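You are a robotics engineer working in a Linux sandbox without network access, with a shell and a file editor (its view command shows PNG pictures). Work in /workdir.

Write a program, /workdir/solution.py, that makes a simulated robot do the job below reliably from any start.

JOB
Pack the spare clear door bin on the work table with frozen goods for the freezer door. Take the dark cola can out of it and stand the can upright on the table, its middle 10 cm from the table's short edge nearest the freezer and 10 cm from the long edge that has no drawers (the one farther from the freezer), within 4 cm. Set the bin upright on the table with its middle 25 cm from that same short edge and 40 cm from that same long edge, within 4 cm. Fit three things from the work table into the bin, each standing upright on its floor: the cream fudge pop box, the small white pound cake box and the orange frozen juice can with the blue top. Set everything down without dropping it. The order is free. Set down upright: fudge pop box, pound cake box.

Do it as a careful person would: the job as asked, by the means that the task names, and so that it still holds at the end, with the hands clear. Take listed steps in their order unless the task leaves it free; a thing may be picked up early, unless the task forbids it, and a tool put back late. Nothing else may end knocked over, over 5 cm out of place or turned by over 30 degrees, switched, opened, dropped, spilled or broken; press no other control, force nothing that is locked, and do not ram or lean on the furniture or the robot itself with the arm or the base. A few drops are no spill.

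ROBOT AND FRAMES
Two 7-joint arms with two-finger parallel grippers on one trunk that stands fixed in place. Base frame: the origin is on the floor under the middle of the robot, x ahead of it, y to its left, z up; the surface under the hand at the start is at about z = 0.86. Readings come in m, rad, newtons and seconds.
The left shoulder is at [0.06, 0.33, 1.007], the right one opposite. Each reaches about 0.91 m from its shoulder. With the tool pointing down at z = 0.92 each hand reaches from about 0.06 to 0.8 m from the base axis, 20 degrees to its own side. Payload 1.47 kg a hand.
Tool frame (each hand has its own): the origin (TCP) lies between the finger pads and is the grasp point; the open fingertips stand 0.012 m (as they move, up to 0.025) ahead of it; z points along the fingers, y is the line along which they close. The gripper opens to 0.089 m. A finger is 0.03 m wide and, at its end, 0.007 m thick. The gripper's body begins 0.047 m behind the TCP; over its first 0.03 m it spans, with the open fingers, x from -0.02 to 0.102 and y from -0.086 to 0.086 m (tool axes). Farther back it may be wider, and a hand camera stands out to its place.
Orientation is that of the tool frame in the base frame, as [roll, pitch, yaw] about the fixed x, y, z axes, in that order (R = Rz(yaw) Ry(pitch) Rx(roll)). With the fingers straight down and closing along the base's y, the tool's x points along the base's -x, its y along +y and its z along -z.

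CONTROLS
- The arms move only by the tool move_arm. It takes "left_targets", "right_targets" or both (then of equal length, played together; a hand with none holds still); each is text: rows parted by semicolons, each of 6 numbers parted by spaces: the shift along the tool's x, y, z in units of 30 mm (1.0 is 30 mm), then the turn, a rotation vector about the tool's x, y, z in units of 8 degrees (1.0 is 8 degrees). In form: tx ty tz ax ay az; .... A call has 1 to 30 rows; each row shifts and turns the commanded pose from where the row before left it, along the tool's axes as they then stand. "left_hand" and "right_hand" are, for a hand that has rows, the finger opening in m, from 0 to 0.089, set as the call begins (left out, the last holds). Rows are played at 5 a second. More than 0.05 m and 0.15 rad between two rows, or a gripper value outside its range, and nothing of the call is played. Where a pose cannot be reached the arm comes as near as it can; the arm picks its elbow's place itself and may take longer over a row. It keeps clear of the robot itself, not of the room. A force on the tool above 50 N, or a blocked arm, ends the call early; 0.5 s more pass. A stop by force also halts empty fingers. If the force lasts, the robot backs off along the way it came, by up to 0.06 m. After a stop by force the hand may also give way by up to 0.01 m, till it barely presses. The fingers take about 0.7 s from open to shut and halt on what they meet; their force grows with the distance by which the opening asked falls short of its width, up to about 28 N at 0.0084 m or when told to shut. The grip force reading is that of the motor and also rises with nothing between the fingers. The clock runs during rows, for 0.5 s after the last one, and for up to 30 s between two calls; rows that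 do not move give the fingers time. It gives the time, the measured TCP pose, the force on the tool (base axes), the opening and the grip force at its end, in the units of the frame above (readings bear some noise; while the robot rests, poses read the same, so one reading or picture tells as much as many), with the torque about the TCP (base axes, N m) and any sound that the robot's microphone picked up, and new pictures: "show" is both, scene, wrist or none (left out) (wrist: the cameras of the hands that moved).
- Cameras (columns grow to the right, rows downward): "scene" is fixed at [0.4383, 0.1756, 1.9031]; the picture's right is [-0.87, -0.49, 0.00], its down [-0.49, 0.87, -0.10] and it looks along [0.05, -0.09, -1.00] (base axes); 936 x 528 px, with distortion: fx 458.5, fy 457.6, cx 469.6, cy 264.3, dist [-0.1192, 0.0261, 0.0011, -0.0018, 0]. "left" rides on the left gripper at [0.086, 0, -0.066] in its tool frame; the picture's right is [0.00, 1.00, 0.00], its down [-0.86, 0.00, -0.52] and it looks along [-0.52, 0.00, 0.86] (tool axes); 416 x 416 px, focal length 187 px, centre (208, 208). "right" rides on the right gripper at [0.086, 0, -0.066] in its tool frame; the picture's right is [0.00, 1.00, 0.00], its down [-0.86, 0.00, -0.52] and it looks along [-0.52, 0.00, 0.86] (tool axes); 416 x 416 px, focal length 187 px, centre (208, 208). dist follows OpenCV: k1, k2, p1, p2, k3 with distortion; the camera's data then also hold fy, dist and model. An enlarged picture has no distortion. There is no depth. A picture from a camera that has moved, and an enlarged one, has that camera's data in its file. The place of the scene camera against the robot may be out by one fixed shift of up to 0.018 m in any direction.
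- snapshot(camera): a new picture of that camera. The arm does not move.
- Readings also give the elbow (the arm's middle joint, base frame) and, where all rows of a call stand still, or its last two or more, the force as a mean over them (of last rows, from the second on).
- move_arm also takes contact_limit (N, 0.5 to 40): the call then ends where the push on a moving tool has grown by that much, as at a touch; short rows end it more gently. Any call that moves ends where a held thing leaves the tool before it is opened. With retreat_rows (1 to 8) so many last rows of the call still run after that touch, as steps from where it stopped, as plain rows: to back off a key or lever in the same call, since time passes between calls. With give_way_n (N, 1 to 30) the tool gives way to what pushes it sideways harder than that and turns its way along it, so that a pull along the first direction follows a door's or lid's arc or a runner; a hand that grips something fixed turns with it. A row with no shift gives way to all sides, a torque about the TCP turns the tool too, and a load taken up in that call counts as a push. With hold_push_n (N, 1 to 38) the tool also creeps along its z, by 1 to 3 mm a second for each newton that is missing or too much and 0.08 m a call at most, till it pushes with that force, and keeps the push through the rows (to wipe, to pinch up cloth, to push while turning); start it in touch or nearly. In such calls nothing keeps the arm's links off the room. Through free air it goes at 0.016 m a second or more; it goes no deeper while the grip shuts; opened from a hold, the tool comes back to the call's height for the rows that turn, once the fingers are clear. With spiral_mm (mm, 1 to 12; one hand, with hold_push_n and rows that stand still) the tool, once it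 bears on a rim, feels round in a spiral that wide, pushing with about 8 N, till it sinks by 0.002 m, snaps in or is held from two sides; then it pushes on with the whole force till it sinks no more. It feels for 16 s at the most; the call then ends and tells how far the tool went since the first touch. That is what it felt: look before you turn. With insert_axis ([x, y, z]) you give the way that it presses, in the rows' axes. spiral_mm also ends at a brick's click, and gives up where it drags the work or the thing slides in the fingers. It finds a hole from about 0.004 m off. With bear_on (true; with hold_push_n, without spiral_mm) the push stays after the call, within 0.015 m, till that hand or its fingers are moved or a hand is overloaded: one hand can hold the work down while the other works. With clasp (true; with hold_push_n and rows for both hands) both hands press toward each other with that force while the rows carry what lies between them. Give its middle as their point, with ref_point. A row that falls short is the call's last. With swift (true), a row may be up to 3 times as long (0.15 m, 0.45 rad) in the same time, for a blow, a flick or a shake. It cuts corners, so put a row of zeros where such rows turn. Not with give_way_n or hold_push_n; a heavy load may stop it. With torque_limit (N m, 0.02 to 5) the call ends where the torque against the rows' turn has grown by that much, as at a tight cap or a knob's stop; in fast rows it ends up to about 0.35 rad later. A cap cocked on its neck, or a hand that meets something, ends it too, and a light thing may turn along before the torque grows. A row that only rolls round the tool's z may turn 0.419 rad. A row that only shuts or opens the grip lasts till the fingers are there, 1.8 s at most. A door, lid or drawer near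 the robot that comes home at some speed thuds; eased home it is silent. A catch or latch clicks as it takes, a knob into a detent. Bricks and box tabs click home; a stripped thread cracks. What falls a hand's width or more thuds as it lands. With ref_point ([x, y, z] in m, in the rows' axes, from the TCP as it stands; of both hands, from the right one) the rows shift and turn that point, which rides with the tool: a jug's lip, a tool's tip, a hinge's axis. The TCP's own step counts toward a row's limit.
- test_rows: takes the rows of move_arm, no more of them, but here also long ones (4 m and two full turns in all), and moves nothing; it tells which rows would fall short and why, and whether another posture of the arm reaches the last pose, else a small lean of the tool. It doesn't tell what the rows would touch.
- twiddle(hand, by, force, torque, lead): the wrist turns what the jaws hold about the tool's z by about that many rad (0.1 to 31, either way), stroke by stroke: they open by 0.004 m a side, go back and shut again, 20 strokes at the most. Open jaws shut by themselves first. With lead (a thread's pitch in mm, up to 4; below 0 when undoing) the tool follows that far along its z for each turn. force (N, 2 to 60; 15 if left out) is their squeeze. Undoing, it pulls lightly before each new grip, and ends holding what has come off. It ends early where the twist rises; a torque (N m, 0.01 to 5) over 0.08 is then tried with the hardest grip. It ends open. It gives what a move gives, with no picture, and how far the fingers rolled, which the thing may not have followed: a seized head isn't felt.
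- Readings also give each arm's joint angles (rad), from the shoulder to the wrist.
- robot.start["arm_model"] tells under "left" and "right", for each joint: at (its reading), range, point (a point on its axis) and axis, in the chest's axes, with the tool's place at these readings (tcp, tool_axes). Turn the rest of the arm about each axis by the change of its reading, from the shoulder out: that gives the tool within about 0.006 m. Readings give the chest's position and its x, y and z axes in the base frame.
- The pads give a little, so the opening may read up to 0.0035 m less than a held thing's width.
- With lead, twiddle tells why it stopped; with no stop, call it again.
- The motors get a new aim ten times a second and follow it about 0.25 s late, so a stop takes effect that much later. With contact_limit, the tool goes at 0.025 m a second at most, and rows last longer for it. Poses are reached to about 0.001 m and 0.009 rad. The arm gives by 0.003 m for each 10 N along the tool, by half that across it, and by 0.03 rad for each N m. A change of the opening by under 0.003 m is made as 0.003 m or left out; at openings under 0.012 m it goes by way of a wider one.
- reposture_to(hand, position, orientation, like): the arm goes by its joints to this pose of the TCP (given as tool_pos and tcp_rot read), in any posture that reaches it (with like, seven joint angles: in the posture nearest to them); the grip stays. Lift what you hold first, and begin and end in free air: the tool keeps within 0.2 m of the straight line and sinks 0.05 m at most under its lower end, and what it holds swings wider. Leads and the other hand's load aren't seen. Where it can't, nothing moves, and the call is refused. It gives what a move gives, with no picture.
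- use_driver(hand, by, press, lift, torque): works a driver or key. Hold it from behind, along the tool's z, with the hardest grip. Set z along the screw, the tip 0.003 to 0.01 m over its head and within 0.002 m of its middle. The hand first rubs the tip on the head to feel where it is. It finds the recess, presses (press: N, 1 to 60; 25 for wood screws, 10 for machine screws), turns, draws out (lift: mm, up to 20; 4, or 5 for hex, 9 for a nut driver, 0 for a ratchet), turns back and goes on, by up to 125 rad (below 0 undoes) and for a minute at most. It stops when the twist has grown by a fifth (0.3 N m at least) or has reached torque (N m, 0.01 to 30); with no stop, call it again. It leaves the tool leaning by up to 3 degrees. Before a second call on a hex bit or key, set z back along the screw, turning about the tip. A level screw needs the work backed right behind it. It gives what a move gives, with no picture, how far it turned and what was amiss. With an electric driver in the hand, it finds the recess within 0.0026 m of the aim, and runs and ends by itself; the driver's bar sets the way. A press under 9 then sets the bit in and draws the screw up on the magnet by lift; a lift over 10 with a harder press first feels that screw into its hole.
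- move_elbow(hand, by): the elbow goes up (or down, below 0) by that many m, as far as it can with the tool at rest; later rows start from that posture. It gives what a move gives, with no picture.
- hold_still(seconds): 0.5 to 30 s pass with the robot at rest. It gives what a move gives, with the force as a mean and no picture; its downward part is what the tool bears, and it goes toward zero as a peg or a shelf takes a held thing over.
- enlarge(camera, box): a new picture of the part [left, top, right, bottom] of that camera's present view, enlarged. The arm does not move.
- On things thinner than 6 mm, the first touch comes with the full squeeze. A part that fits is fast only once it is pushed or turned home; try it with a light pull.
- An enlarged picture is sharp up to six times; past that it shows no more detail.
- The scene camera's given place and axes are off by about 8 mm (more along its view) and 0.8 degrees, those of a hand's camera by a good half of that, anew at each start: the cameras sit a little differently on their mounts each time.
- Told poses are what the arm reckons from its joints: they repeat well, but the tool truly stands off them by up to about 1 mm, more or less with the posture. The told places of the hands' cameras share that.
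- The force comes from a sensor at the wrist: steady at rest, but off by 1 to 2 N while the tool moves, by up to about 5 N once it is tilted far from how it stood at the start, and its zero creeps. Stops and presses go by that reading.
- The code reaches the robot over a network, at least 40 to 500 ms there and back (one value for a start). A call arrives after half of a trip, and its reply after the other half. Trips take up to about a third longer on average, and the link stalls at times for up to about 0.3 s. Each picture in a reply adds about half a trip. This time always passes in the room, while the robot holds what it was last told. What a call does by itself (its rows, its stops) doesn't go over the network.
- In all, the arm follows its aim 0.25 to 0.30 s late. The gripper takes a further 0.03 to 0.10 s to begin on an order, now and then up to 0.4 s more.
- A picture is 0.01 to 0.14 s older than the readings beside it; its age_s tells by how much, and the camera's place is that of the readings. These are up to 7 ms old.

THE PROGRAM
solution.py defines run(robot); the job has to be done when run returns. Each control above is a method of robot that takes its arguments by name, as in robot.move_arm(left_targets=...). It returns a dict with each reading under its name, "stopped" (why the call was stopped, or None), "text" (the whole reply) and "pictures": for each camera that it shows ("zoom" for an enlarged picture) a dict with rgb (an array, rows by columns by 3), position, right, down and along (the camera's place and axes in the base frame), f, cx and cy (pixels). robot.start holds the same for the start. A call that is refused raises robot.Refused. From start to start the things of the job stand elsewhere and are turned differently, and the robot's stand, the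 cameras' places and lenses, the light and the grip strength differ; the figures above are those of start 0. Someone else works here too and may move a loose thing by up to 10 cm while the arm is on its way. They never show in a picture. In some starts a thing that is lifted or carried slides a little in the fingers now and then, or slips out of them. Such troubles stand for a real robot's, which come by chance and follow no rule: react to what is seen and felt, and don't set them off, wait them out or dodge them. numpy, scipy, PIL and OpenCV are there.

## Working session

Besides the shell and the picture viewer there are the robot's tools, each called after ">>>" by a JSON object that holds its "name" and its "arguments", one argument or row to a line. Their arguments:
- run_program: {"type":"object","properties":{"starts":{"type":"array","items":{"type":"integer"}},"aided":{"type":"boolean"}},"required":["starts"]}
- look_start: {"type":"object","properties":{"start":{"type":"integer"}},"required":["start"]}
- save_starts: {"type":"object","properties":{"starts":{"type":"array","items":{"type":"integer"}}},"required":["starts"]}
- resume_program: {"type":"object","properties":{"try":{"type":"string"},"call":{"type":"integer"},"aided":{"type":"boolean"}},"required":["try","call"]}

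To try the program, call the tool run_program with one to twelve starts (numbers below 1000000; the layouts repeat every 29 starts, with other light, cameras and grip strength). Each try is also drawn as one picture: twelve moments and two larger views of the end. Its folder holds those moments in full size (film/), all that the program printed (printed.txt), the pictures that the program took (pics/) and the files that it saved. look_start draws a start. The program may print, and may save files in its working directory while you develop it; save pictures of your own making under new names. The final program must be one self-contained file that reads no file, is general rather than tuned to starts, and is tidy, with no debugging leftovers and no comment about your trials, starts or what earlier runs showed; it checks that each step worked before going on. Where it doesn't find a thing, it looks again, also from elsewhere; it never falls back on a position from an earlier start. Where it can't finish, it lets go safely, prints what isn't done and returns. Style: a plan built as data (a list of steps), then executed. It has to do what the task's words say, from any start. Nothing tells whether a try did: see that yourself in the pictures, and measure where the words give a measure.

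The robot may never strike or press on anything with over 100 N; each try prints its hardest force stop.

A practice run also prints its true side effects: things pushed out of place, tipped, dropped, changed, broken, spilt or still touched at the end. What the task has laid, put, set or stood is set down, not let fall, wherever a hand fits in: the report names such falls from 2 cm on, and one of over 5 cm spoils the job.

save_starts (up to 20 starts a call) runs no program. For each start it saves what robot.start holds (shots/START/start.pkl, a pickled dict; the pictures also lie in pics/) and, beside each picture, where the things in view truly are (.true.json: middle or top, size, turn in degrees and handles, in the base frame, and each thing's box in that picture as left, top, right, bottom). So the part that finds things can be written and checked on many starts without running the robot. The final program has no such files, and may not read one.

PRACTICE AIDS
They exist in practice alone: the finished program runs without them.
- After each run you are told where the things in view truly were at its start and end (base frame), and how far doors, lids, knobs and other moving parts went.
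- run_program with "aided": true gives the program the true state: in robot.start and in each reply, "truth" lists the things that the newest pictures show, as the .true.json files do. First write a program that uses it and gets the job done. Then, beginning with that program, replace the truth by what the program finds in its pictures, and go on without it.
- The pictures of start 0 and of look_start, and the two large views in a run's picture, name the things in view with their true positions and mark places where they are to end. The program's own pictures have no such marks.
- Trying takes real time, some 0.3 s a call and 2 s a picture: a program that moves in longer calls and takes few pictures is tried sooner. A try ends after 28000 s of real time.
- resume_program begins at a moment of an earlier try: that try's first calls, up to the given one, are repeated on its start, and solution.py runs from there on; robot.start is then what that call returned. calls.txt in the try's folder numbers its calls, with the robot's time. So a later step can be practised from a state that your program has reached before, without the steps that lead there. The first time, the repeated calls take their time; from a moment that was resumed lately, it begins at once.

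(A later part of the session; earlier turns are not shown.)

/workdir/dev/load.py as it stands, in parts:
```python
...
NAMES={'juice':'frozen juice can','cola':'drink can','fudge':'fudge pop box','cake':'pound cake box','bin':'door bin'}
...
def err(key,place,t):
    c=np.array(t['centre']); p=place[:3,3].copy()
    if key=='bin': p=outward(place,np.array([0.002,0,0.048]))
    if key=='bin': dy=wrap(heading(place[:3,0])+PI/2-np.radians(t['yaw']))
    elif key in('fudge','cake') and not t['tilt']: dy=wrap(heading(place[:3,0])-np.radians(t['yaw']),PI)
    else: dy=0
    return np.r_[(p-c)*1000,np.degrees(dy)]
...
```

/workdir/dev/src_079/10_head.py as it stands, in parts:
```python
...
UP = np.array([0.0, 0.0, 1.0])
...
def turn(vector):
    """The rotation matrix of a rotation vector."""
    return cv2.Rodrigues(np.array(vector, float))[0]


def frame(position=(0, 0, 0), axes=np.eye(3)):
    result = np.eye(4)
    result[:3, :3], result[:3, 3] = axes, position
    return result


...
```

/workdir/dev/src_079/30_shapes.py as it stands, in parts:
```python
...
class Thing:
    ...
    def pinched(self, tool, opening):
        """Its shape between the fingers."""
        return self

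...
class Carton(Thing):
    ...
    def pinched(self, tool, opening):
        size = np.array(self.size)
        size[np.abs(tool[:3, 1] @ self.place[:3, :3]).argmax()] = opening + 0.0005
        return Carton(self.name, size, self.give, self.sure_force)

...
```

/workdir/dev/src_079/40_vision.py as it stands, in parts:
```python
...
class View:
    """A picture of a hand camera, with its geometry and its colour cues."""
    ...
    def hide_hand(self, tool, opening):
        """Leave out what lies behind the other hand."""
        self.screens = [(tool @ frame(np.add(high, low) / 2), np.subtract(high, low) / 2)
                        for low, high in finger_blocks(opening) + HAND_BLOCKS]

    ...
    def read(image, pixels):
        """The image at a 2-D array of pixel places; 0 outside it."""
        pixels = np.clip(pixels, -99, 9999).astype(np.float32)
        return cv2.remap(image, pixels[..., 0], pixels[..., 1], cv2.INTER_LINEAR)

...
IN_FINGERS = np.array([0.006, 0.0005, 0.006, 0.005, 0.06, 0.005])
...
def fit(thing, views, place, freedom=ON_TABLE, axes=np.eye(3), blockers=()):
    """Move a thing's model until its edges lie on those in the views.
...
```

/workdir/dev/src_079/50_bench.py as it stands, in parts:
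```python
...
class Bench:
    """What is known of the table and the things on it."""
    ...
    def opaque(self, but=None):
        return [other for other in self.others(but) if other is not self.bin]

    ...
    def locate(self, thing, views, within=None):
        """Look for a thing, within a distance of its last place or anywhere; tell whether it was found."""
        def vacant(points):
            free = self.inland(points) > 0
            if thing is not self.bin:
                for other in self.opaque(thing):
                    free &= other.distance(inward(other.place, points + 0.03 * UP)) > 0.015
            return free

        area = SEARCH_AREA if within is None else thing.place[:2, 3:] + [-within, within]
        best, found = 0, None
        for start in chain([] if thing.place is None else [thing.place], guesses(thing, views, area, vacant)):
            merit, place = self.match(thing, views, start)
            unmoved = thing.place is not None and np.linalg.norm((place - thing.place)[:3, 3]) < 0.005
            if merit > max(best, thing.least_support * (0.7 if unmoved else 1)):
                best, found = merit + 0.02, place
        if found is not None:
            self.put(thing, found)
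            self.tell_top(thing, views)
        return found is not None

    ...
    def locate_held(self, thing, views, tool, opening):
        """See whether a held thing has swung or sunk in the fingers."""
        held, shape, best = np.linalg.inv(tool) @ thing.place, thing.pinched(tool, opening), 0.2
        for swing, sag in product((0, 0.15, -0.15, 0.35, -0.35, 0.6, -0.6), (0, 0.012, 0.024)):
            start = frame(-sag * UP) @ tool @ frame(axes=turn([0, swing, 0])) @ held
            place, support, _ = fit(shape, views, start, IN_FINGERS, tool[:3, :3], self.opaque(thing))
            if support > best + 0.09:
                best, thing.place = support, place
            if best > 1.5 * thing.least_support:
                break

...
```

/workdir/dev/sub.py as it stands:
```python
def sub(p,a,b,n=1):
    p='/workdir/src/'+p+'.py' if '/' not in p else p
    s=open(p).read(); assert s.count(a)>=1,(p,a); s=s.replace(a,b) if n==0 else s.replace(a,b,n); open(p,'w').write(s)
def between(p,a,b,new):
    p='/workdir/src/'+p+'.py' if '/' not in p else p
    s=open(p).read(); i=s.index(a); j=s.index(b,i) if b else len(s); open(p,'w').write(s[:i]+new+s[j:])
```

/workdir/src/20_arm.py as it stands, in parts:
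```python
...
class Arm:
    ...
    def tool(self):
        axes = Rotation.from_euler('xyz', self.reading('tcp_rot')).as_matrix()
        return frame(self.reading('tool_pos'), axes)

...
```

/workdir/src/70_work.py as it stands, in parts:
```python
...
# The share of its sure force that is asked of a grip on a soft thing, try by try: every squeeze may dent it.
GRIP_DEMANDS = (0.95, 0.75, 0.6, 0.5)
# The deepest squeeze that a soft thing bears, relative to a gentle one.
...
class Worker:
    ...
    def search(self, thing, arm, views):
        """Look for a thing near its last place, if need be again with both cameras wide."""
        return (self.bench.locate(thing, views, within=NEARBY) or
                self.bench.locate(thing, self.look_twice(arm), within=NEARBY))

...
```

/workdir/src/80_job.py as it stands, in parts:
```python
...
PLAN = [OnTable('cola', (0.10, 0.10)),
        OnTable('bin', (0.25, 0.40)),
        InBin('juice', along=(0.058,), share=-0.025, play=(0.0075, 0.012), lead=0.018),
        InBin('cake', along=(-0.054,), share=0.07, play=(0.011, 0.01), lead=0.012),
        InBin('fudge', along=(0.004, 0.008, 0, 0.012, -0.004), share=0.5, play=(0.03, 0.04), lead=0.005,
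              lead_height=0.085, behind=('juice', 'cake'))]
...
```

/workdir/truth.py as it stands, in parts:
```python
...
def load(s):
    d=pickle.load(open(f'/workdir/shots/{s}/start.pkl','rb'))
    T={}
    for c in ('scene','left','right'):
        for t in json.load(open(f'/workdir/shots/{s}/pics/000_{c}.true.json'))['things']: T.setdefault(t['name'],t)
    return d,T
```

View /workdir/pics/a.png

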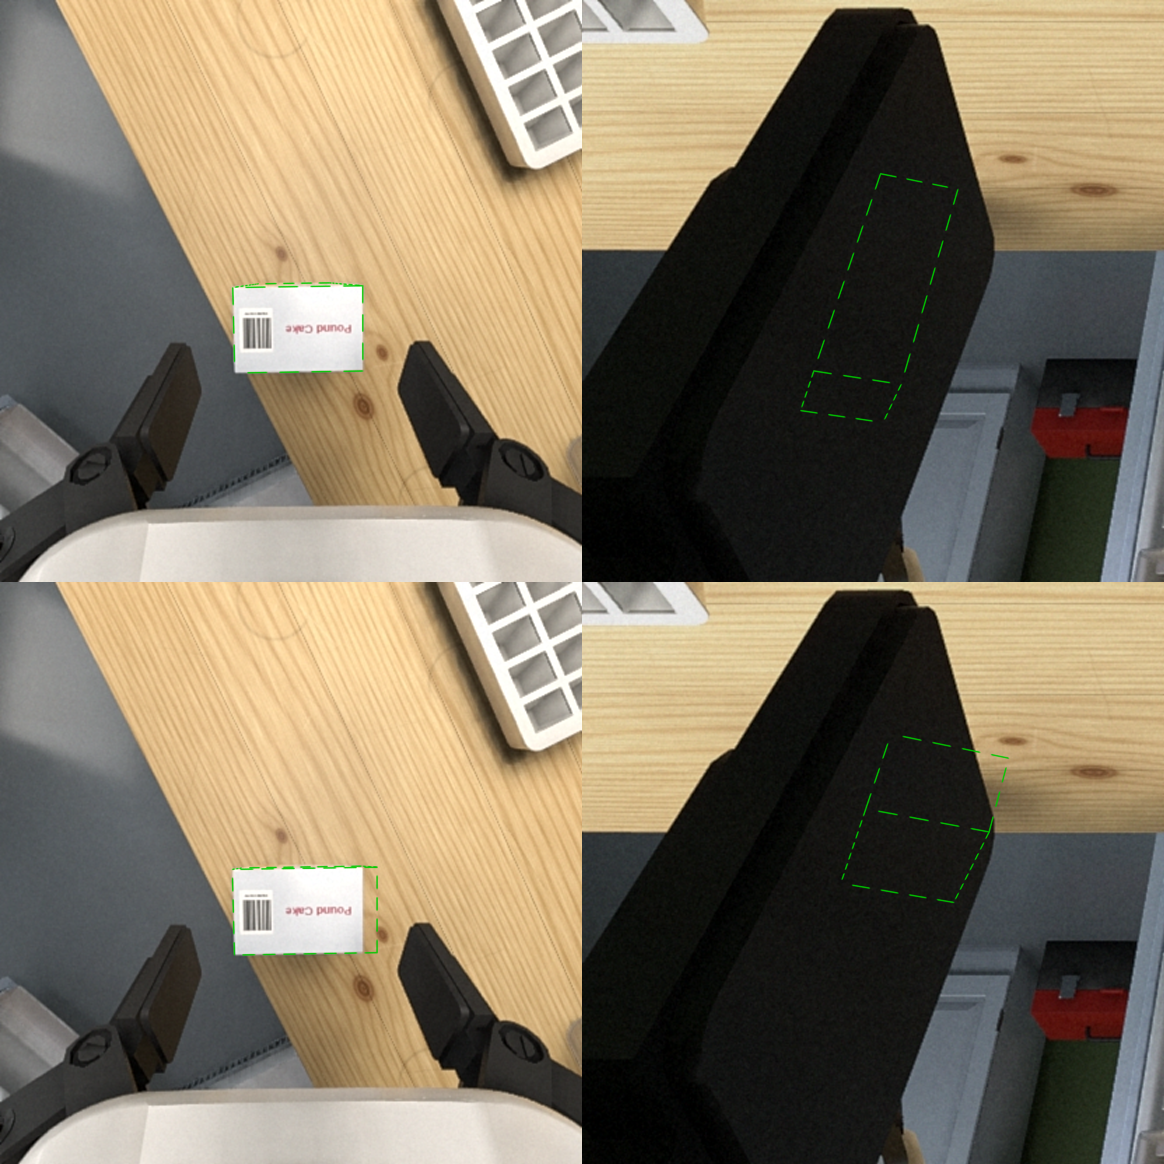

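View /workdir/pics/b.png

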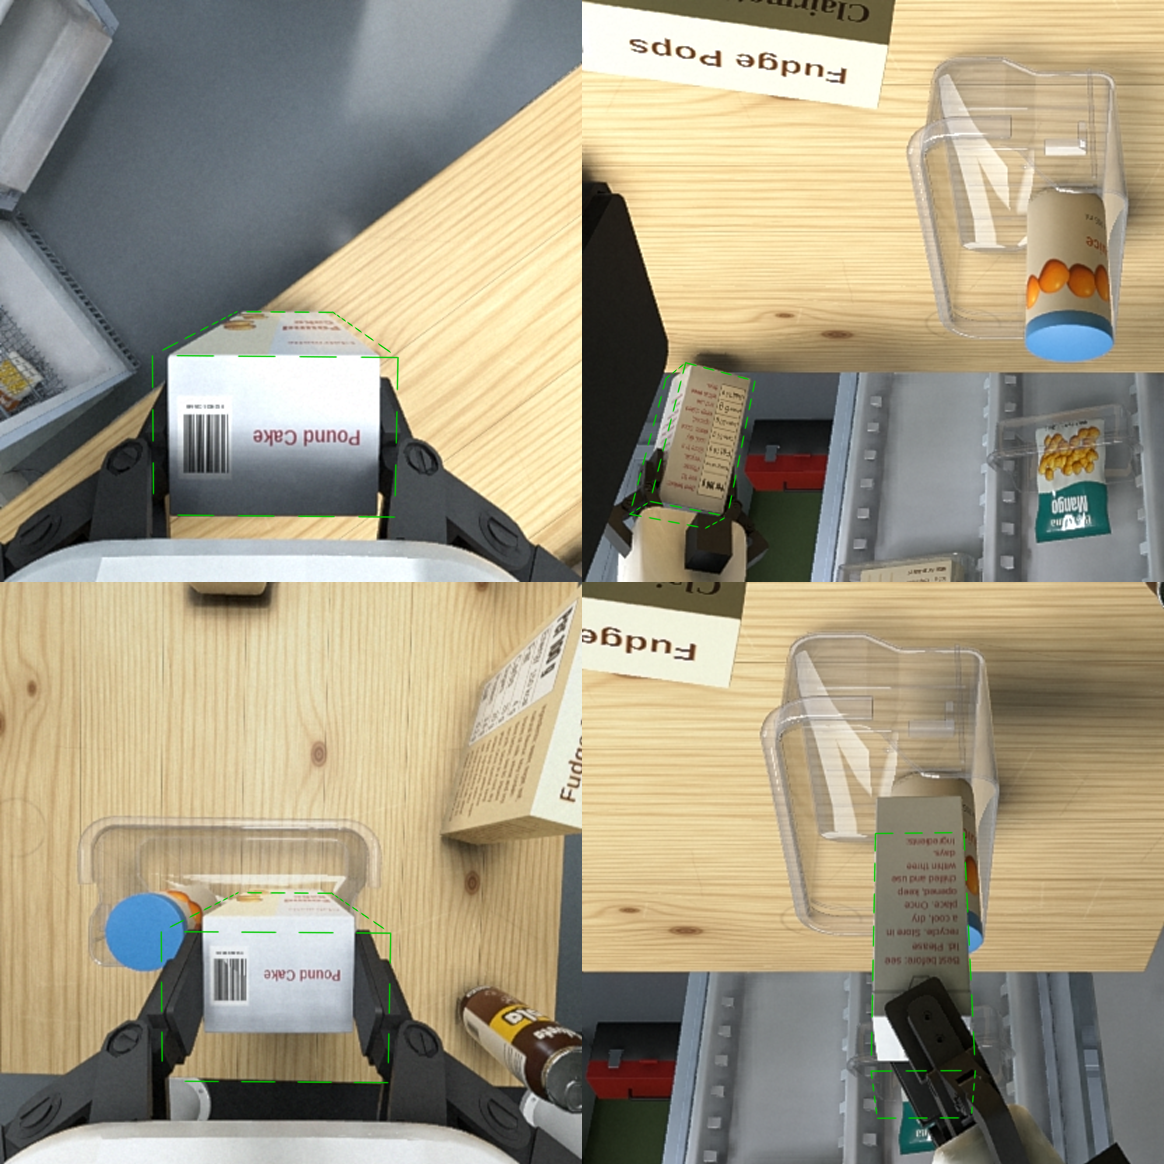

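```bash
cd /workdir && cat > dev/x18.py <<'EOF'
import glob,re,sys,numpy as np
rows=[]
for f in sorted(glob.glob('/workdir/runs/*/log.txt')):
    if int(f.split('/')[3][:3])<int(sys.argv[1]): continue
    L=open(f).read().split('\n'); cur=None
    for l in L:
        if ' PLAN ' in l:
            if cur and cur['F']: rows.append(cur)
            cur=None
            if 'pound cake' in l:
                m=re.search(r'(\[.*?\]) w (\S+) to (\[.*?\])',l)
                cur=dict(run=f.split('/')[3],w=m[2],t=(eval(m[1])[4],eval(m[3])[4]),F=[],b=0,sl=0,err=0,n=[],lo=0,done=False)
        elif cur:
            if 'plan pound' in l: cur['done']=True
            if 'FORCE' in l and not cur['done']: cur['F'].append(l.split('FORCE ')[1].replace(' at ','@'))
            if 'left the tool' in l:
                cur['lo' if cur['done'] else 'b']+=1
            m=re.search(r'load pound cake box slid \[(.*?)\].*?err \[(.*?)\].* (\S+)N',l)
            if m:
                cur['sl']+=float(m[1].split()[2]); cur['err']=float(m[2].split()[2]); cur['n'].append(m[3])
    if cur and cur['F']: rows.append(cur)
print(len(rows))
for r in sorted(rows,key=lambda r:float(r['F'][-1].split('@')[0]))[:int(sys.argv[2])]:
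    print(r['run'],r['w'],'(%.1f,%.1f)'%r['t'],' '.join(r['F']),'bounces',r['b'],'loosened',r['lo'],'slide %.0f'%(r['sl']+r['err']),r['n'])
print(sum(r['b']>0 for r in rows), sum(len(r['F'])>1 for r in rows))
print([ (r['run'],r['F'],round(r['sl']+r['err'])) for r in rows if r['sl']+r['err']>6])
EOF
python dev/x18.py 55 45
```

```text
156
078_start149 0.05 (0.5,-1.1) 3.0@43.2 2.0@42.9 2.4@42.9 bounces 4 loosened 0 slide 13 ['2.9']
073_start149 0.05 (0.5,-1.1) 2.3@42.9 2.1@42.3 2.1@42.3 2.2@42.3 2.1@42.3 2.5@41.5 bounces 5 loosened 1 slide 4 ['2.8']
081_start253 0.075 (-0.5,-0.5) 2.9@64.0 2.7@64.0 bounces 3 loosened 1 slide 36 ['2.1', '1.9']
062_start149 0.05 (0.0,0.0) 1.4@43.5 1.5@43.5 1.7@42.9 1.8@42.9 2.8@41.2 bounces 2 loosened 0 slide -1 ['2.7']
072_start149 0.05 (0.0,0.0) 3.0@43.2 2.2@42.9 2.6@42.0 2.8@41.5 bounces 5 loosened 0 slide -0 ['3.0']
072_start33 0.05 (0.5,-1.1) 1.4@43.7 1.5@43.7 2.5@42.0 2.8@42.0 bounces 2 loosened 0 slide 6 ['2.6']
060_start149 0.05 (0.5,-1.1) 1.7@43.5 1.9@43.5 2.6@42.0 2.9@41.5 2.9@41.5 bounces 3 loosened 0 slide 3 ['2.7']
072_start149 0.05 (0.5,-1.1) 2.4@42.3 2.4@42.0 2.9@42.0 bounces 2 loosened 0 slide 16 ['2.3']
072_start62 0.05 (0.0,0.0) 2.0@43.6 1.5@42.8 1.6@42.8 2.9@40.8 bounces 2 loosened 0 slide -0 ['2.3']
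073_start62 0.05 (0.5,-1.1) 1.6@43.2 1.7@43.2 1.8@42.4 2.5@41.2 2.9@40.8 bounces 3 loosened 1 slide 24 ['3.1', '3.1']
057_start733876 0.075 (-0.2,-0.2) 3.1@65.2 3.0@64.0 bounces 1 loosened 0 slide 0 ['3.3']
060_start756645 0.075 (0.0,0.0) 2.5@65.0 3.0@63.5 bounces 3 loosened 0 slide 0 ['2.0']
062_start149 0.05 (0.5,-1.1) 1.6@43.2 1.7@43.2 2.4@42.3 1.8@41.5 3.0@40.9 bounces 5 loosened 1 slide 1 ['2.7']
062_start91 0.05 (0.0,0.0) 2.8@44.0 3.0@43.1 bounces 0 loosened 0 slide 1 ['2.4']
060_start648593 0.075 (0.0,0.0) 2.2@64.7 3.1@63.2 bounces 1 loosened 0 slide 0 ['2.6']
060_start756645 0.075 (0.0,0.0) 2.7@64.2 3.1@62.7 bounces 0 loosened 0 slide -0 ['2.2']
062_start202018 0.05 (0.5,-1.1) 2.6@43.7 2.8@43.7 3.1@42.9 bounces 1 loosened 0 slide -2 ['2.7']
072_start149 0.075 (0.0,0.0) 2.9@65.3 3.1@64.4 bounces 3 loosened 0 slide 0 ['2.4']
072_start91 0.05 (0.5,-1.1) 3.0@43.7 3.1@43.7 bounces 0 loosened 0 slide 5 ['3.3']
073_start149 0.05 (0.0,0.0) 1.5@43.5 1.7@43.5 2.3@42.3 2.3@42.0 3.1@41.5 bounces 3 loosened 0 slide 1 ['3.0']
078_start236 0.05 (0.0,0.0) 3.1@44.2 bounces 1 loosened 0 slide -0 ['2.5']
078_start410 0.075 (0.0,-0.0) 3.1@65.2 bounces 0 loosened 0 slide 2 ['2.6']
060_start202018 0.05 (0.5,-1.1) 2.6@44.4 3.2@43.3 bounces 2 loosened 0 slide 0 ['3.1']
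060_start91 0.05 (0.0,0.0) 2.8@43.7 3.2@43.7 bounces 0 loosened 0 slide 0 ['2.4']
062_start202018 0.075 (0.0,-0.0) 3.2@65.5 bounces 0 loosened 0 slide 2 ['2.3']
078_start33 0.05 (0.0,0.0) 3.2@43.0 bounces 0 loosened 0 slide -0 ['2.8']
057_start154674 0.075 (0.0,0.0) 3.3@65.3 bounces 0 loosened 0 slide -1 ['2.2']
060_start541407 0.075 (0.0,0.0) 3.3@65.9 bounces 0 loosened 0 slide -0 ['2.3']
062_start228048 0.075 (-0.5,-0.5) 3.3@65.2 bounces 0 loosened 0 slide -0 ['2.7']
062_start753023 0.075 (-0.5,-0.5) 3.3@65.5 bounces 1 loosened 0 slide 1 ['2.5']
071_start1024 0.075 (-0.5,-0.5) 3.3@64.9 bounces 0 loosened 0 slide 1 ['2.7']
072_start91 0.05 (0.0,0.0) 3.3@43.7 bounces 0 loosened 0 slide 0 ['2.5']
073_start149 0.075 (0.0,0.0) 3.3@65.3 bounces 1 loosened 0 slide 0 ['2.7']
073_start236 0.05 (0.5,-1.1) 3.1@43.5 3.3@43.2 bounces 0 loosened 0 slide 2 ['3.5']
078_start236 0.05 (0.5,-1.1) 3.3@43.2 bounces 0 loosened 0 slide 2 ['3.6']
078_start439 0.05 (0.5,-1.1) 3.3@42.9 bounces 1 loosened 0 slide -2 ['2.9']
060_start120 0.05 (0.5,-1.1) 3.4@43.0 bounces 1 loosened 0 slide 3 ['3.6']
060_start149 0.05 (0.0,0.0) 3.4@43.2 bounces 0 loosened 0 slide -0 ['3.5']
060_start202018 0.05 (0.0,0.0) 2.7@44.0 3.4@43.3 bounces 1 loosened 0 slide -0 ['3.0']
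060_start62 0.05 (0.0,0.0) 2.0@42.8 2.9@41.6 3.1@41.6 3.4@40.8 bounces 3 loosened 0 slide -0 ['2.9']
062_start149 0.075 (0.0,-0.0) 3.4@65.5 bounces 0 loosened 0 slide 0 ['2.7']
062_start33 0.05 (0.0,0.0) 2.9@43.7 3.4@43.0 bounces 2 loosened 0 slide -0 ['2.9']
062_start33 0.05 (0.5,-1.1) 2.2@43.0 2.5@42.3 3.4@42.0 bounces 1 loosened 0 slide 0 ['2.9']
071_start1013 0.075 (-0.2,-0.2) 3.4@65.5 bounces 0 loosened 0 slide 0 ['2.5']
072_start120 0.05 (0.5,-1.1) 3.1@43.7 3.4@43.0 bounces 1 loosened 1 slide 3 ['3.6']
62 58
[('072_start149', ['2.4@42.3', '2.4@42.0', '2.9@42.0'], 16), ('072_start33', ['1.4@43.7', '1.5@43.7', '2.5@42.0', '2.8@42.0'], 6), ('073_start62', ['1.6@43.2', '1.7@43.2', '1.8@42.4', '2.5@41.2', '2.9@40.8'], 24), ('078_start149', ['3.0@43.2', '2.0@42.9', '2.4@42.9'], 13), ('081_start253', ['2.9@64.0', '2.7@64.0'], 36)]
```

```bash
cd /workdir && for r in 072_start62 073_start62 073_start149 072_start149; do echo == $r; grep -E "PLAN pound|FORCE|squeezed|left the tool|load pound" runs/$r/log.txt | sed 's/stopped in row . (left hand): the held thing//; s/; the commanded.*//' | cut -c1-120 | head -34; done; ls dev | head -80
```

```text
== 072_start62
104 213.2 PLAN pound cake box left [0.697, 0.38, 0.907, 3.427, 0.0] w 0.05 to [0.53, 0.35, 0.907, 3.534, 0.0] spot 0.3s
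115 232.4    STOP move_arm  left the tool
117 238.3    squeezed 0.0436 2.1
123 247.9    FORCE 2.0 at 43.6
129 256.0    STOP move_arm  left the tool
131 261.9    squeezed 0.0428 1.7
137 271.5    FORCE 1.5 at 42.8
143 281.1    FORCE 1.6 at 42.8
151 291.5    squeezed 0.0408 2.8
157 301.1    FORCE 2.9 at 40.8
161 305.9 load pound cake box slid [-1.4  0.1  0.3] 0 deg err [ 0.3  0.7 -0.5  0. ] tilt 90/90  0.94/44 w 0.0404 2.3N
171 319.9 PLAN pound cake box left [0.549, 0.357, 0.917, 3.533, 0.5] w 0.05 to [0.516, 0.364, 0.942, 2.356, -1.071] spot
183 338.1    squeezed 0.0416 2.6
189 347.7    FORCE 2.5 at 41.6
196 356.4    squeezed 0.0408 2.9
202 366.1    FORCE 2.8 at 40.8
209 375.9    STOP move_arm  left the tool
211 381.8    squeezed 0.0416 2.4
217 391.4    FORCE 1.9 at 41.6
223 399.4    STOP move_arm  left the tool
226 406.6    squeezed 0.04 3.7
232 416.2    FORCE 3.4 at 40.0
234 422.5    STOP move_arm stopped in row 15 (left hand): the held thing left the tool
236 422.5 load pound cake box slid [-1.4 -0.1  3.4] 2 deg err [ 0.6  0.3 -0.8  0. ] tilt 18/18  0.81/53 w 0.0396 3.7N
241 428.2 load pound cake box slid [-0.9 -0.1  0.6] 0 deg err [ 0.6 -0.1  0.1  0. ] tilt 0/1  0.88/53 w 0.0396 2.9N
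252 443.6 PLAN pound cake box left [0.501, 0.353, 0.966, 3.94, 0.0] w 0.075 to [0.414, 0.046, 0.969, 3.147, -0.0] GOAL 0
261 460.5    STOP move_arm  left the tool
266 470.2    squeezed 0.0644 4.6
272 479.8    FORCE 4.0 at 64.4
276 487.5 load pound cake box slid [ 0.2 -0.2  2.2] -0 deg err [-2.2 -2.6 -1.2  0.3] tilt 1/0   w 0.0640 3.7N
298 530.5    squeezed 0.0476 11.8
304 540.1    FORCE 11.9 at 47.6
== 073_start62
110 217.6 PLAN pound cake box left [0.698, 0.38, 0.907, 3.426, 0.0] w 0.05 to [0.53, 0.35, 0.907, 3.534, 0.0] spot 0.3s
122 238.0    squeezed 0.0432 3.5
128 247.6    FORCE 3.7 at 43.2
132 252.1 load pound cake box slid [0.  0.2 0.4] 0 deg err [ 0.7  0.5 -0.1  0. ] tilt 90/90  0.92/44 w 0.0428 3.7N
142 266.2 PLAN pound cake box left [0.549, 0.357, 0.917, 3.534, 0.5] w 0.05 to [0.516, 0.364, 0.942, 2.356, -1.071] spot
152 282.4    STOP move_arm  left the tool
154 288.9    STOP move_arm  left the tool
156 294.8    squeezed 0.0432 1.1
162 304.4    FORCE 1.6 at 43.2
168 314.1    FORCE 1.7 at 43.2
174 322.1    STOP move_arm  left the tool
176 328.0    squeezed 0.0424 1.9
182 337.6    FORCE 1.8 at 42.4
190 348.0    squeezed 0.0412 2.4
196 357.6    FORCE 2.5 at 41.2
204 367.4    squeezed 0.0408 3.2
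210 377.1    FORCE 2.9 at 40.8
211 378.8    STOP move_arm  left the tool
213 378.8 load pound cake box slid [2.2 0.  4. ] 4 deg err [ 0.3 -0.1  0.2  0. ] tilt 86/86  0.90/39 w 0.0408 3.1N
218 387.3 load pound cake box slid [-18.5   0.1  18.9] -15 deg err [-0.2 -0.1  1.   0. ] tilt 15/16  0.81/45 0.52/44 0.2
243 432.0 PLAN pound cake box left [0.52, 0.342, 0.957, 2.345, 0.0] w 0.075 to [0.416, 0.047, 0.96, 3.143, 0.0] GOAL 0.2
256 472.0    squeezed 0.064 4.6
262 481.6    FORCE 4.6 at 64.0
266 489.3 load pound cake box slid [-0.6  0.   0.2] 1 deg err [-2.2 -0.6 -0.2  0.1] tilt 1/0   w 0.0636 3.6N
288 532.2    squeezed 0.0476 11.7
294 541.9    FORCE 11.7 at 47.6
== 073_start149
105 181.4 PLAN pound cake box left [0.697, 0.38, 0.907, 3.43, 0.0] w 0.05 to [0.53, 0.35, 0.907, 3.534, 0.0] spot 0.3s
115 196.0    STOP move_arm  left the tool
118 202.7    STOP move_arm  left the tool
119 207.3    squeezed 0.0435 1.5
125 215.6    FORCE 1.5 at 43.5
131 223.8    FORCE 1.7 at 43.5
137 231.4    STOP move_arm  left the tool
139 236.8    squeezed 0.0423 2.2
145 245.0    FORCE 2.3 at 42.3
153 252.9    squeezed 0.042 2.7
159 261.1    FORCE 2.3 at 42.0
167 269.1    squeezed 0.0415 3.4
173 277.4    FORCE 3.1 at 41.5
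177 281.3 load pound cake box slid [0.5 0.1 0.8] 0 deg err [-0.1  0.5  0.   0. ] tilt 90/90  0.91/45 w 0.0412 3.0N
187 292.7 PLAN pound cake box left [0.547, 0.359, 0.917, 3.533, 0.5] w 0.05 to [0.516, 0.364, 0.942, 2.356, -1.071] spot
197 306.1    STOP move_arm  left the tool
200 312.5    squeezed 0.0423 2.2
206 320.9    FORCE 2.3 at 42.9
211 326.9    STOP move_arm  left the tool
213 332.9    STOP move_arm  left the tool
215 338.3    squeezed 0.0423 1.5
221 346.6    FORCE 2.1 at 42.3
227 354.8    FORCE 2.1 at 42.3
234 363.4    STOP move_arm  left the tool
236 368.8    squeezed 0.0423 2.1
242 377.0    FORCE 2.2 at 42.3
249 385.0    STOP move_arm  left the tool
251 390.4    squeezed 0.0423 2.0
257 398.6    FORCE 2.1 at 42.3
265 407.4    squeezed 0.0415 2.7
271 415.6    FORCE 2.5 at 41.5
273 421.8    STOP move_arm stopped in row 17 (left hand): the held thing left the tool
276 423.1 load pound cake box slid [-3.4 -0.3  4.6] 0 deg err [-1.1  0.8 -0.5  0. ] tilt 5/4  0.85/53 w 0.0412 2.8N
286 434.5 PLAN pound cake box left [0.532, 0.351, 0.957, 3.928, 0.0] w 0.075 to [0.416, 0.045, 0.96, 3.155, 0.0] GOAL 0.
== 072_start149
110 190.1 PLAN pound cake box left [0.697, 0.38, 0.907, 3.429, 0.0] w 0.05 to [0.53, 0.35, 0.907, 3.534, 0.0] spot 0.3s
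120 203.9    STOP move_arm  left the tool
123 210.4    squeezed 0.0432 3.1
129 218.6    FORCE 3.0 at 43.2
134 224.5    STOP move_arm  left the tool
136 231.2    STOP move_arm  left the tool
138 236.7    squeezed 0.0429 2.6
144 244.9    FORCE 2.2 at 42.9
150 251.7    STOP move_arm  left the tool
152 257.8    STOP move_arm  left the tool
154 263.2    squeezed 0.042 2.1
160 271.4    FORCE 2.6 at 42.0
168 279.2    squeezed 0.0415 2.7
174 287.4    FORCE 2.8 at 41.5
178 291.5 load pound cake box slid [-0.   0.1 -0.4] 0 deg err [0.8 0.1 0.2 0. ] tilt 90/90  0.85/44 w 0.0412 3.0N
188 303.0 PLAN pound cake box left [0.549, 0.357, 0.917, 3.533, 0.5] w 0.05 to [0.516, 0.364, 0.942, 2.356, -1.071] spot
198 315.4    STOP move_arm  left the tool
201 321.8    squeezed 0.0423 2.1
207 330.1    FORCE 2.4 at 42.3
214 337.9    squeezed 0.042 2.5
220 346.1    FORCE 2.4 at 42.0
227 353.7    STOP move_arm  left the tool
229 359.2    squeezed 0.042 2.7
235 367.4    FORCE 2.9 at 42.0
240 375.2 load pound cake box slid [-14.9  -0.1  16. ] -4 deg err [-1.1  0.2 -0.   0. ] tilt 4/7  0.46/56 0.32/55 0.29/4
251 386.9 PLAN pound cake box left [0.521, 0.362, 0.957, 3.931, 0.0] w 0.075 to [0.414, 0.047, 0.96, 3.149, 0.0] GOAL 0.
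262 404.1    STOP move_arm  left the tool
265 410.3    STOP move_arm  left the tool
266 414.9    squeezed 0.0653 2.9
272 423.1    FORCE 2.9 at 65.3
279 431.2    STOP move_arm  left the tool
282 439.1    squeezed 0.0644 3.2
288 447.3    FORCE 3.1 at 64.4
292 454.7 load pound cake box slid [-0.3 -0.  -0.4] -0 deg err [-0.9 -1.7  0.9  0.4] tilt 0/0   w 0.0641 2.4N
base.py
binsearch.py
cands.py
dist.py
drift.py
e1.py
e2.py
e3.py
e4.py
e5.py
e6.py
e7.py
geo.py
grip.py
hook.py
hook2.py
kin.py
load.py
loads.py
loads2.py
maps.pkl
mc.py
mctr.py
mcwhy.py
mkstates.py
mkx.sh
odd.py
plansim.py
rank.py
s240.pkl
screen.py
show.py
solution_056.py
solution_063.py
solution_079.py
src_056
src_062
src_071
src_079
states.pkl
sub.py
t_pull.py
t_slip.py
util.py
view.py
x1.py
x10.py
x11.py
x12.py
x13.py
x14.py
x15.py
x16.py
x17.py
x18.py
x2.py
x20.py
x3.py
x4.py
x5.py
x6.py
x7.py
x8.py
x9.py
```

```bash
cd /workdir && cat dev/loads.py; echo ------; cat dev/loads2.py; sed -n 110,304p src/40_vision.py | grep -n "def fit" -A62
```

```text
# offline test of the in-hand fit on all recorded loads
exec(open('/workdir/dev/load.py').read())
class O: pass
out=[]
for f in sorted(sum([glob.glob('runs/%s/views.pkl'%a) for a in sys.argv[1:]],[])):
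    for r in pickle.load(open(f,'rb')):
        if r['tag']!='load': continue
        b=Bench()
        for k,p in r['places'].items(): b.things[k].place=p
        k=[k for k,t in b.things.items() if t.name==r['name']][0]; th=b.things[k]
        views=[View(*v) for v in r['views']]; views[1].hide_hand(r['tool'],r['views'][0][2])
        t=r['truth'][NAMES[k]]; e0=err(k,r['tool']@r['held'],t)
        th.place=r['tool']@r['held']; op=r['views'][0][2]; sup=fit(th.pinched(r['tool'],op),views,r['tool']@r['held'],IN_FINGERS,r['tool'][:3,:3],b.opaque(th))[1:]
        th.place=r['tool']@r['held']; b.locate_held(th,views,r['tool'],op); e=err(k,th.place,t)
        tl=np.degrees(np.arccos(min(1,th.place[2,2])))
        out.append((k,np.linalg.norm(e[:2]),abs(e[2]),abs(tl-t['tilt']),sup[0]))
        if np.abs(e[:3]).max()>3.5 or abs(tl-t['tilt'])>2.5: print(f[5:-10],r['n'],k,'prior',e0[:3],'now',e[:3],'tilt %.0f/%s'%(tl,t['tilt']),'%.2f/%d'%sup)
for k in NAMES:
    a=np.array([o[1:] for o in out if o[0]==k])
    if len(a): print(k,len(a),'median',np.median(a,0).round(2).tolist(),'min sup %.2f'%a[:,3].min())
------
import sys; sys.path.insert(0,'/workdir')
exec(open('/workdir/dev/load.py').read())
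cache='/tmp/loads.pkl'
fs=sorted(glob.glob('/workdir/runs/02[245]*/views.pkl')+glob.glob('/workdir/runs/04[3-9]*/views.pkl')+glob.glob('/workdir/runs/05*/views.pkl'))
if not os.path.exists(cache):
    R=[]
    for f in fs:
        for r in pickle.load(open(f,'rb')):
            if r['tag']=='load': r['run']=f.split('/')[-2]; R.append(r)
    pickle.dump(R,open(cache,'wb'))
R=pickle.load(open(cache,'rb'))
def evaluate(key,verbose=3):
    E=[]
    for r in R:
        b=Bench(); th=b.things[key]
        if r['name']!=th.name or NAMES[key] not in r['truth']: continue
        V=[View(*v) for v in r['views']]; V[1].hide_hand(r['tool'],r['views'][0][2])
        for k,p in r['places'].items(): b.things[k].place=p
        th.place=r['tool']@r['held']; t=r['truth'][NAMES[key]]
        e0=err(key,th.place,t)[:3]
        b.locate_held(th,V,r['tool'],r['views'][0][2])
        e=err(key,th.place,t)[:3]; tilt=np.degrees(np.arccos(min(1,th.place[2,2])))
        E.append((np.linalg.norm(e),abs(tilt-t['tilt']),np.linalg.norm(e0),t['tilt'],r['run'],r['n']))
    A=np.array([e[:3] for e in E]); print(key,len(E),'mean',A.mean(0),'max',A.max(0),[(e[4],e[5],round(e[0],1),round(e[1],1),round(e[2],1),e[3]) for e in sorted(E,key=lambda e:-e[0]-e[1])[:verbose]])
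108:def fit(thing, views, place, freedom=ON_TABLE, axes=np.eye(3), blockers=()):
109-    """Move a thing's model until its edges lie on those in the views.
110-
111-    freedom tells how far it may be expected to shift along and turn about the
112-    axes; each view may also be a little out of place.  Returns the place, the
113-    share of its edges found, and their number.
114-    """
115-    moved = np.zeros(6 + 3 * len(views))
116-    for reach in (0.008, 0.005, 0.003, 0.002, 0.0015):
117-        rates, gaps, scales, weights = [], [], [], []
118-        for view, play, pick in zip(views, moved[6:].reshape(-1, 3), np.eye(len(views))):
119-            segments, sides = thing.edges(view, place)
120-            segments = outward(place, segments) + VIEW_PLAY * play
121-            keep = view.sees(segments[:, 0], blockers) & view.sees(segments[:, 1], blockers)
122-            keep &= np.linalg.norm(np.diff(view.project(segments), axis=1)[:, 0], axis=1) > 1.5
123-            if not keep.any():
124-                continue
125-            segments, sides = segments[keep], None if sides is None else sides[keep]
126-            normals, offsets, strength = find_edges(view, segments, sides, reach)
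127-            middles = segments.mean(1)
128-            local = inward(view.place, middles)
129-            pull = np.c_[normals, -(normals * local[:, :2]).sum(1) / local[:, 2]] @ view.place[:3, :3].T
130-            twist, pixel = np.cross(middles - place[:3, 3], pull), local[:, 2] / view.focal
131-            rates.append(np.c_[np.c_[pull @ axes, twist @ axes] * freedom, np.kron(pick, pull) * VIEW_PLAY])
132-            gaps.append(offsets * pixel)
133-            scales.append(np.hypot(0.5 * pixel, 0.0004))
134-            weights.append(ramp(strength, 0.04, 0.2))
135-        if not rates:
136-            return place, 0.0, 0
137-        rates, gaps, scales, weights = map(np.concatenate, (rates, gaps, scales, weights))
138-        step = np.zeros_like(moved)
139-        for share in (1, 0.5, 0.3):
140-            slack = np.maximum(share * reach, scales)
141-            trust = weights / (1 + ((gaps - rates @ step) / slack) ** 2) ** 2 / (2 * scales) ** 2
142-            step = np.linalg.solve(rates.T * trust @ rates + np.eye(len(step)), rates.T @ (trust * gaps) - moved)
143-        moved += step
144-        shift, spin = (step[:6] * freedom).reshape(2, 3) @ axes.T
145-        place = turned(frame(shift) @ place, spin)
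146-    found = ramp(weights, 0.1, 0.4) * (abs(gaps - rates @ step) < 1.6 * scales)
147-    return place, found.mean(), len(found)
148-
149-
150-def guesses(thing, views, area, vacant, count=7, pitch=0.004):
151-    """The likeliest resting places of a thing, from its colours as seen from above.
152-
153-    vacant tells at which points of the table the thing may rest.
154-    """
155-    reach = int((np.hypot(*np.sort(thing.half)[1:]) + 0.03) / pitch)
156-    x, y = np.mgrid[-reach:reach + 1, -reach:reach + 1] * pitch
157-    area, inner = np.add(area, [-reach * pitch, reach * pitch]), (slice(reach, -reach),) * 2
158-    ground = level_grid(area, TABLE_Z, pitch)[inner]
159-    allowed = vacant(ground)
160-    for axes, period, patches in thing.looks():
161-        maps = [level_map(views, patch.cue, level_grid(area, TABLE_Z + patch.height, pitch))
162-                for patch in patches]
163-        masks = [patch.region(x, y).astype(np.float32) for patch in patches]
164-        yaws, scores = np.arange(0, period - 0.01, PI / 36), []
165-        for yaw in yaws:
166-            spin = cv2.getRotationMatrix2D((reach, reach), np.degrees(yaw), 1)
167-            kernels = [cv2.warpAffine(mask, spin, mask.shape) for mask in masks]
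168-            scores.append(sum(cv2.filter2D(cue_map, -1, kernel * (patch.weight / kernel.sum()))[inner]
169-                              for patch, cue_map, kernel in zip(patches, maps, kernels)))
170-        usual, scores = np.median(scores), np.where(allowed, scores, -1)
```

```bash
cd /workdir && cat > dev/x19.py <<'EOF'
import sys; sys.path.insert(0,'/workdir')
exec(open('/workdir/dev/load.py').read())
out=[]
for f in sorted(glob.glob('/workdir/runs/0[678]*/views.pkl'))[int(sys.argv[1])::2]:
    for r in pickle.load(open(f,'rb')):
        if r['tag']!='load': continue
        b=Bench()
        for k,p in r['places'].items(): b.things[k].place=p
        k=[k for k,t in b.things.items() if t.name==r['name']][0]; th=b.things[k]
        if NAMES[k] not in r['truth']: continue
        views=[View(*v) for v in r['views']]; op=r['views'][0][2]; tool=r['tool']; views[1].hide_hand(tool,op)
        t=r['truth'][NAMES[k]]; th.place=tool@r['held']; shape=th.pinched(tool,op); res={}
        for swing,sag in list(product((0,),(0,0.008,0.012,0.016,0.024,0.032,0.036)))+(list(product((0.15,-0.15,0.35,-0.35),(0,0.012,0.024))) if k=='cake' else []):
            start=frame(-sag*UP)@tool@frame(axes=turn([0,swing,0]))@r['held']
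            p,s,c=fit(shape,views,start,IN_FINGERS,tool[:3,:3],b.opaque(th))
            res[swing,sag]=(s,c,np.linalg.norm(err(k,p,t)[:3]))
        out.append((f.split('/')[3],r['n'],k,th.least_support,np.linalg.norm(err(k,th.place,t)[:3]),res))
pickle.dump(out,open('/tmp/l%s.pkl'%sys.argv[1],'wb'))
EOF
export OMP_NUM_THREADS=1; (python dev/x19.py 0 &  python dev/x19.py 1; wait); python - <<'EOF'
import pickle,numpy as np
O=pickle.load(open('/tmp/l0.pkl','rb'))+pickle.load(open('/tmp/l1.pkl','rb')); print(len(O))
def pick(o,sags,early,gain):
    best,e=0.2,o[4]
    for swing in (0,0.15,-0.15,0.35,-0.35):
        for sag in sags:
            if (swing,sag) not in o[5]: continue
            s,c,er=o[5][swing,sag]
            if s>best+gain: best,e=s,er
            if early==1 and best>1.5*o[3]: return e
        if early==2 and best>1.5*o[3]: return e
    return e
for sags,early,gain in [((0,.012,.024),1,.09),((0,.012,.024),2,.09),((0,.012,.024,.036),2,.09),((0,.008,.016,.024,.032),2,.09),((0,.008,.016,.024,.032),0,.09)]:
    E=np.array([pick(o,sags,early,gain) for o in O])
    print(sags,early,gain,E.mean().round(2),[(O[i][0],O[i][1],O[i][2],round(E[i]),round(O[i][4])) for i in np.argsort(-E)[:6]])
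for o in O:
    if o[4]>14: print(o[:3],round(o[4]),{k[1]:(round(float(v[0]),2),round(v[2])) for k,v in o[5].items() if k[0]==0})
EOF
```

```text
426
(0, 0.012, 0.024) 1 0.09 1.61 [('081_start253', 147, 'cake', 26, 31), ('062_start202018', 68, 'bin', 7, 0), ('060_start202018', 68, 'bin', 7, 1), ('060_start784628', 255, 'fudge', 7, 3), ('080_start240', 139, 'cake', 7, 3), ('078_start149', 192, 'cake', 6, 21)]
(0, 0.012, 0.024) 2 0.09 1.55 [('062_start202018', 68, 'bin', 7, 0), ('060_start202018', 68, 'bin', 7, 1), ('060_start784628', 255, 'fudge', 7, 3), ('080_start240', 139, 'cake', 7, 3), ('078_start149', 192, 'cake', 6, 21), ('062_start202018', 257, 'cake', 6, 3)]
(0, 0.012, 0.024, 0.036) 2 0.09 1.55 [('062_start202018', 68, 'bin', 7, 0), ('060_start202018', 68, 'bin', 7, 1), ('060_start784628', 255, 'fudge', 7, 3), ('080_start240', 139, 'cake', 7, 3), ('078_start149', 192, 'cake', 6, 21), ('062_start202018', 257, 'cake', 6, 3)]
(0, 0.008, 0.016, 0.024, 0.032) 2 0.09 1.54 [('062_start202018', 68, 'bin', 7, 0), ('060_start202018', 68, 'bin', 7, 1), ('060_start784628', 255, 'fudge', 7, 3), ('080_start240', 139, 'cake', 7, 3), ('080_start240', 143, 'cake', 5, 7), ('060_start756645', 68, 'bin', 5, 2)]
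(0, 0.008, 0.016, 0.024, 0.032) 0 0.09 1.54 [('062_start202018', 68, 'bin', 7, 0), ('060_start202018', 68, 'bin', 7, 1), ('060_start784628', 255, 'fudge', 7, 3), ('080_start240', 139, 'cake', 7, 3), ('080_start240', 143, 'cake', 5, 7), ('060_start756645', 68, 'bin', 5, 2)]
('072_start149', 240, 'cake') 22 {0: (0.23, 23), 0.008: (0.28, 9), 0.012: (0.26, 9), 0.016: (0.35, 3), 0.024: (0.46, 1), 0.032: (0.17, 9), 0.036: (0.18, 17)}
('078_start149', 192, 'cake') 21 {0: (0.16, 22), 0.008: (0.24, 9), 0.012: (0.21, 6), 0.016: (0.29, 3), 0.024: (0.29, 7), 0.032: (0.15, 13), 0.036: (0.16, 18)}
('081_start253', 147, 'cake') 31 {0: (0.69, 26), 0.008: (0.67, 25), 0.012: (0.64, 25), 0.016: (0.66, 25), 0.024: (0.92, 2), 0.032: (0.92, 2), 0.036: (0.92, 2)}
('073_start62', 218, 'cake') 27 {0: (0.15, 28), 0.008: (0.19, 10), 0.012: (0.26, 9), 0.016: (0.29, 8), 0.024: (0.52, 0), 0.032: (0.31, 8), 0.036: (0.31, 8)}
```

```bash
cd /workdir && cat > /tmp/e6.py <<'EOF'
exec(open('/workdir/dev/sub.py').read())
between('50_bench','        for swing, sag in product((0, 0.15','            if best > 1.5','''        for swing in (0, 0.15, -0.15, 0.35, -0.35, 0.6, -0.6):
            for sag in np.arange(0, 0.04, 0.008):
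                start = frame(-sag * UP) @ tool @ frame(axes=turn([0, swing, 0])) @ held
                place, support, _ = fit(shape, views, start, IN_FINGERS, tool[:3, :3], self.opaque(thing))
                if support > best + 0.09:
                    best, thing.place = support, place
''')
sub('50_bench','''            unmoved = thing.place is not None and np.linalg.norm((place - thing.place)[:3, 3]) < 0.005
''','''            unmoved = thing.place is not None and np.linalg.norm((place - thing.place)[:3, 3]) < 0.005
            fallen = thing.place is not None and thing.upright and abs(place[2, 2]) < 0.5
            merit -= 0.12 * fallen
''')
sub('70_work','GRIP_DEMANDS = (0.95, 0.75, 0.6, 0.5)','GRIP_DEMANDS = (0.95, 0.88, 0.65, 0.5)')
EOF
python /tmp/e6.py; ./build.sh dev; grep -n "def locate(" -A48 src/50_bench.py; sed -n 1,400p dev/t_slip.py | head -60
```

```text
1948 solution.py
112:    def locate(self, thing, views, within=None):
113-        """Look for a thing, within a distance of its last place or anywhere; tell whether it was found."""
114-        def vacant(points):
115-            free = self.inland(points) > 0
116-            if thing is not self.bin:
117-                for other in self.opaque(thing):
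118-                    free &= other.distance(inward(other.place, points + 0.03 * UP)) > 0.015
119-            return free
120-
121-        area = SEARCH_AREA if within is None else thing.place[:2, 3:] + [-within, within]
122-        best, found = 0, None
123-        for start in chain([] if thing.place is None else [thing.place], guesses(thing, views, area, vacant)):
124-            merit, place = self.match(thing, views, start)
125-            unmoved = thing.place is not None and np.linalg.norm((place - thing.place)[:3, 3]) < 0.005
126-            fallen = thing.place is not None and thing.upright and abs(place[2, 2]) < 0.5
127-            merit -= 0.12 * fallen
128-            if merit > max(best, thing.least_support * (0.7 if unmoved else 1)):
129-                best, found = merit + 0.02, place
130-        if found is not None:
131-            self.put(thing, found)
132-            self.tell_top(thing, views)
133-        return found is not None
134-
135-    def refit(self, thing, views):
136-        """Check that a thing is where it is thought to be, and sharpen its place."""
137-        merit, place = self.match(thing, views, thing.place)
138-        if merit > thing.least_support:
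139-            self.put(thing, place)
140-        return merit > thing.least_support
141-
142-    def notice_moves(self, views):
143-        """Look anew for the things that the views show to have left their places."""
144-        for thing in self.others(None):
145-            _, support, count = fit(thing, views, thing.place, blockers=self.opaque(thing))
146-            if count > 25 and support < 0.7 * thing.least_support:
147-                self.locate(thing, views, within=NEARBY)
148-
149-    def locate_held(self, thing, views, tool, opening):
150-        """See whether a held thing has swung or sunk in the fingers."""
151-        held, shape, best = np.linalg.inv(tool) @ thing.place, thing.pinched(tool, opening), 0.2
152-        for swing in (0, 0.15, -0.15, 0.35, -0.35, 0.6, -0.6):
153-            for sag in np.arange(0, 0.04, 0.008):
154-                start = frame(-sag * UP) @ tool @ frame(axes=turn([0, swing, 0])) @ held
155-                place, support, _ = fit(shape, views, start, IN_FINGERS, tool[:3, :3], self.opaque(thing))
156-                if support > best + 0.09:
157-                    best, thing.place = support, place
158-            if best > 1.5 * thing.least_support:
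159-                break
160-


# ---- test: let the load go once, part of the way through the lift or the carry
_go=Arm.go; _dl=Worker.deliver; _pl=Arm.play; _I={'left':None,'right':None,'cur':None}
def _play(self,frames,opening=None,**k):
    if opening is not None: _I[self.side]=opening
    return _pl(self,frames,opening,**k)
Arm.play=_play
def _deliver(self,thing,hold,goals):
    if 'rng' not in _I:
        _I['rng']=np.random.default_rng(int(abs(self.bench.bin.place[0,3])*1e7)); _I['todo']=list(_I['rng'].permutation(list(self.bench.things))[:3])
    key=[k for k,t in self.bench.things.items() if t is thing][0]
    if key in _I['todo']: _I['todo'].remove(key); _I['cur']=(key,hold,_I['rng'].uniform(0.02,0.09))
    return _dl(self,thing,hold,goals)
Worker.deliver=_deliver
def _go2(self,*way,**k):
    if _I['cur']:
        key,hold,h=_I['cur']
        P=trace([self.pose,*way]); far=np.linalg.norm((P-hold.grip)[:,:3],axis=1)>h
        if far.any():
            _I['cur']=None; _go(self,P[far.argmax()],**k); was=_I[self.side]
            _log('=== INJECT',key,'%.0f mm up'%((self.pose[2]-hold.grip[2])*1000))
            self.set_fingers(min(OPEN,hold.width+0.012)); self.set_fingers(was)
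    return _go(self,*way,**k)
Arm.go=_go2
```

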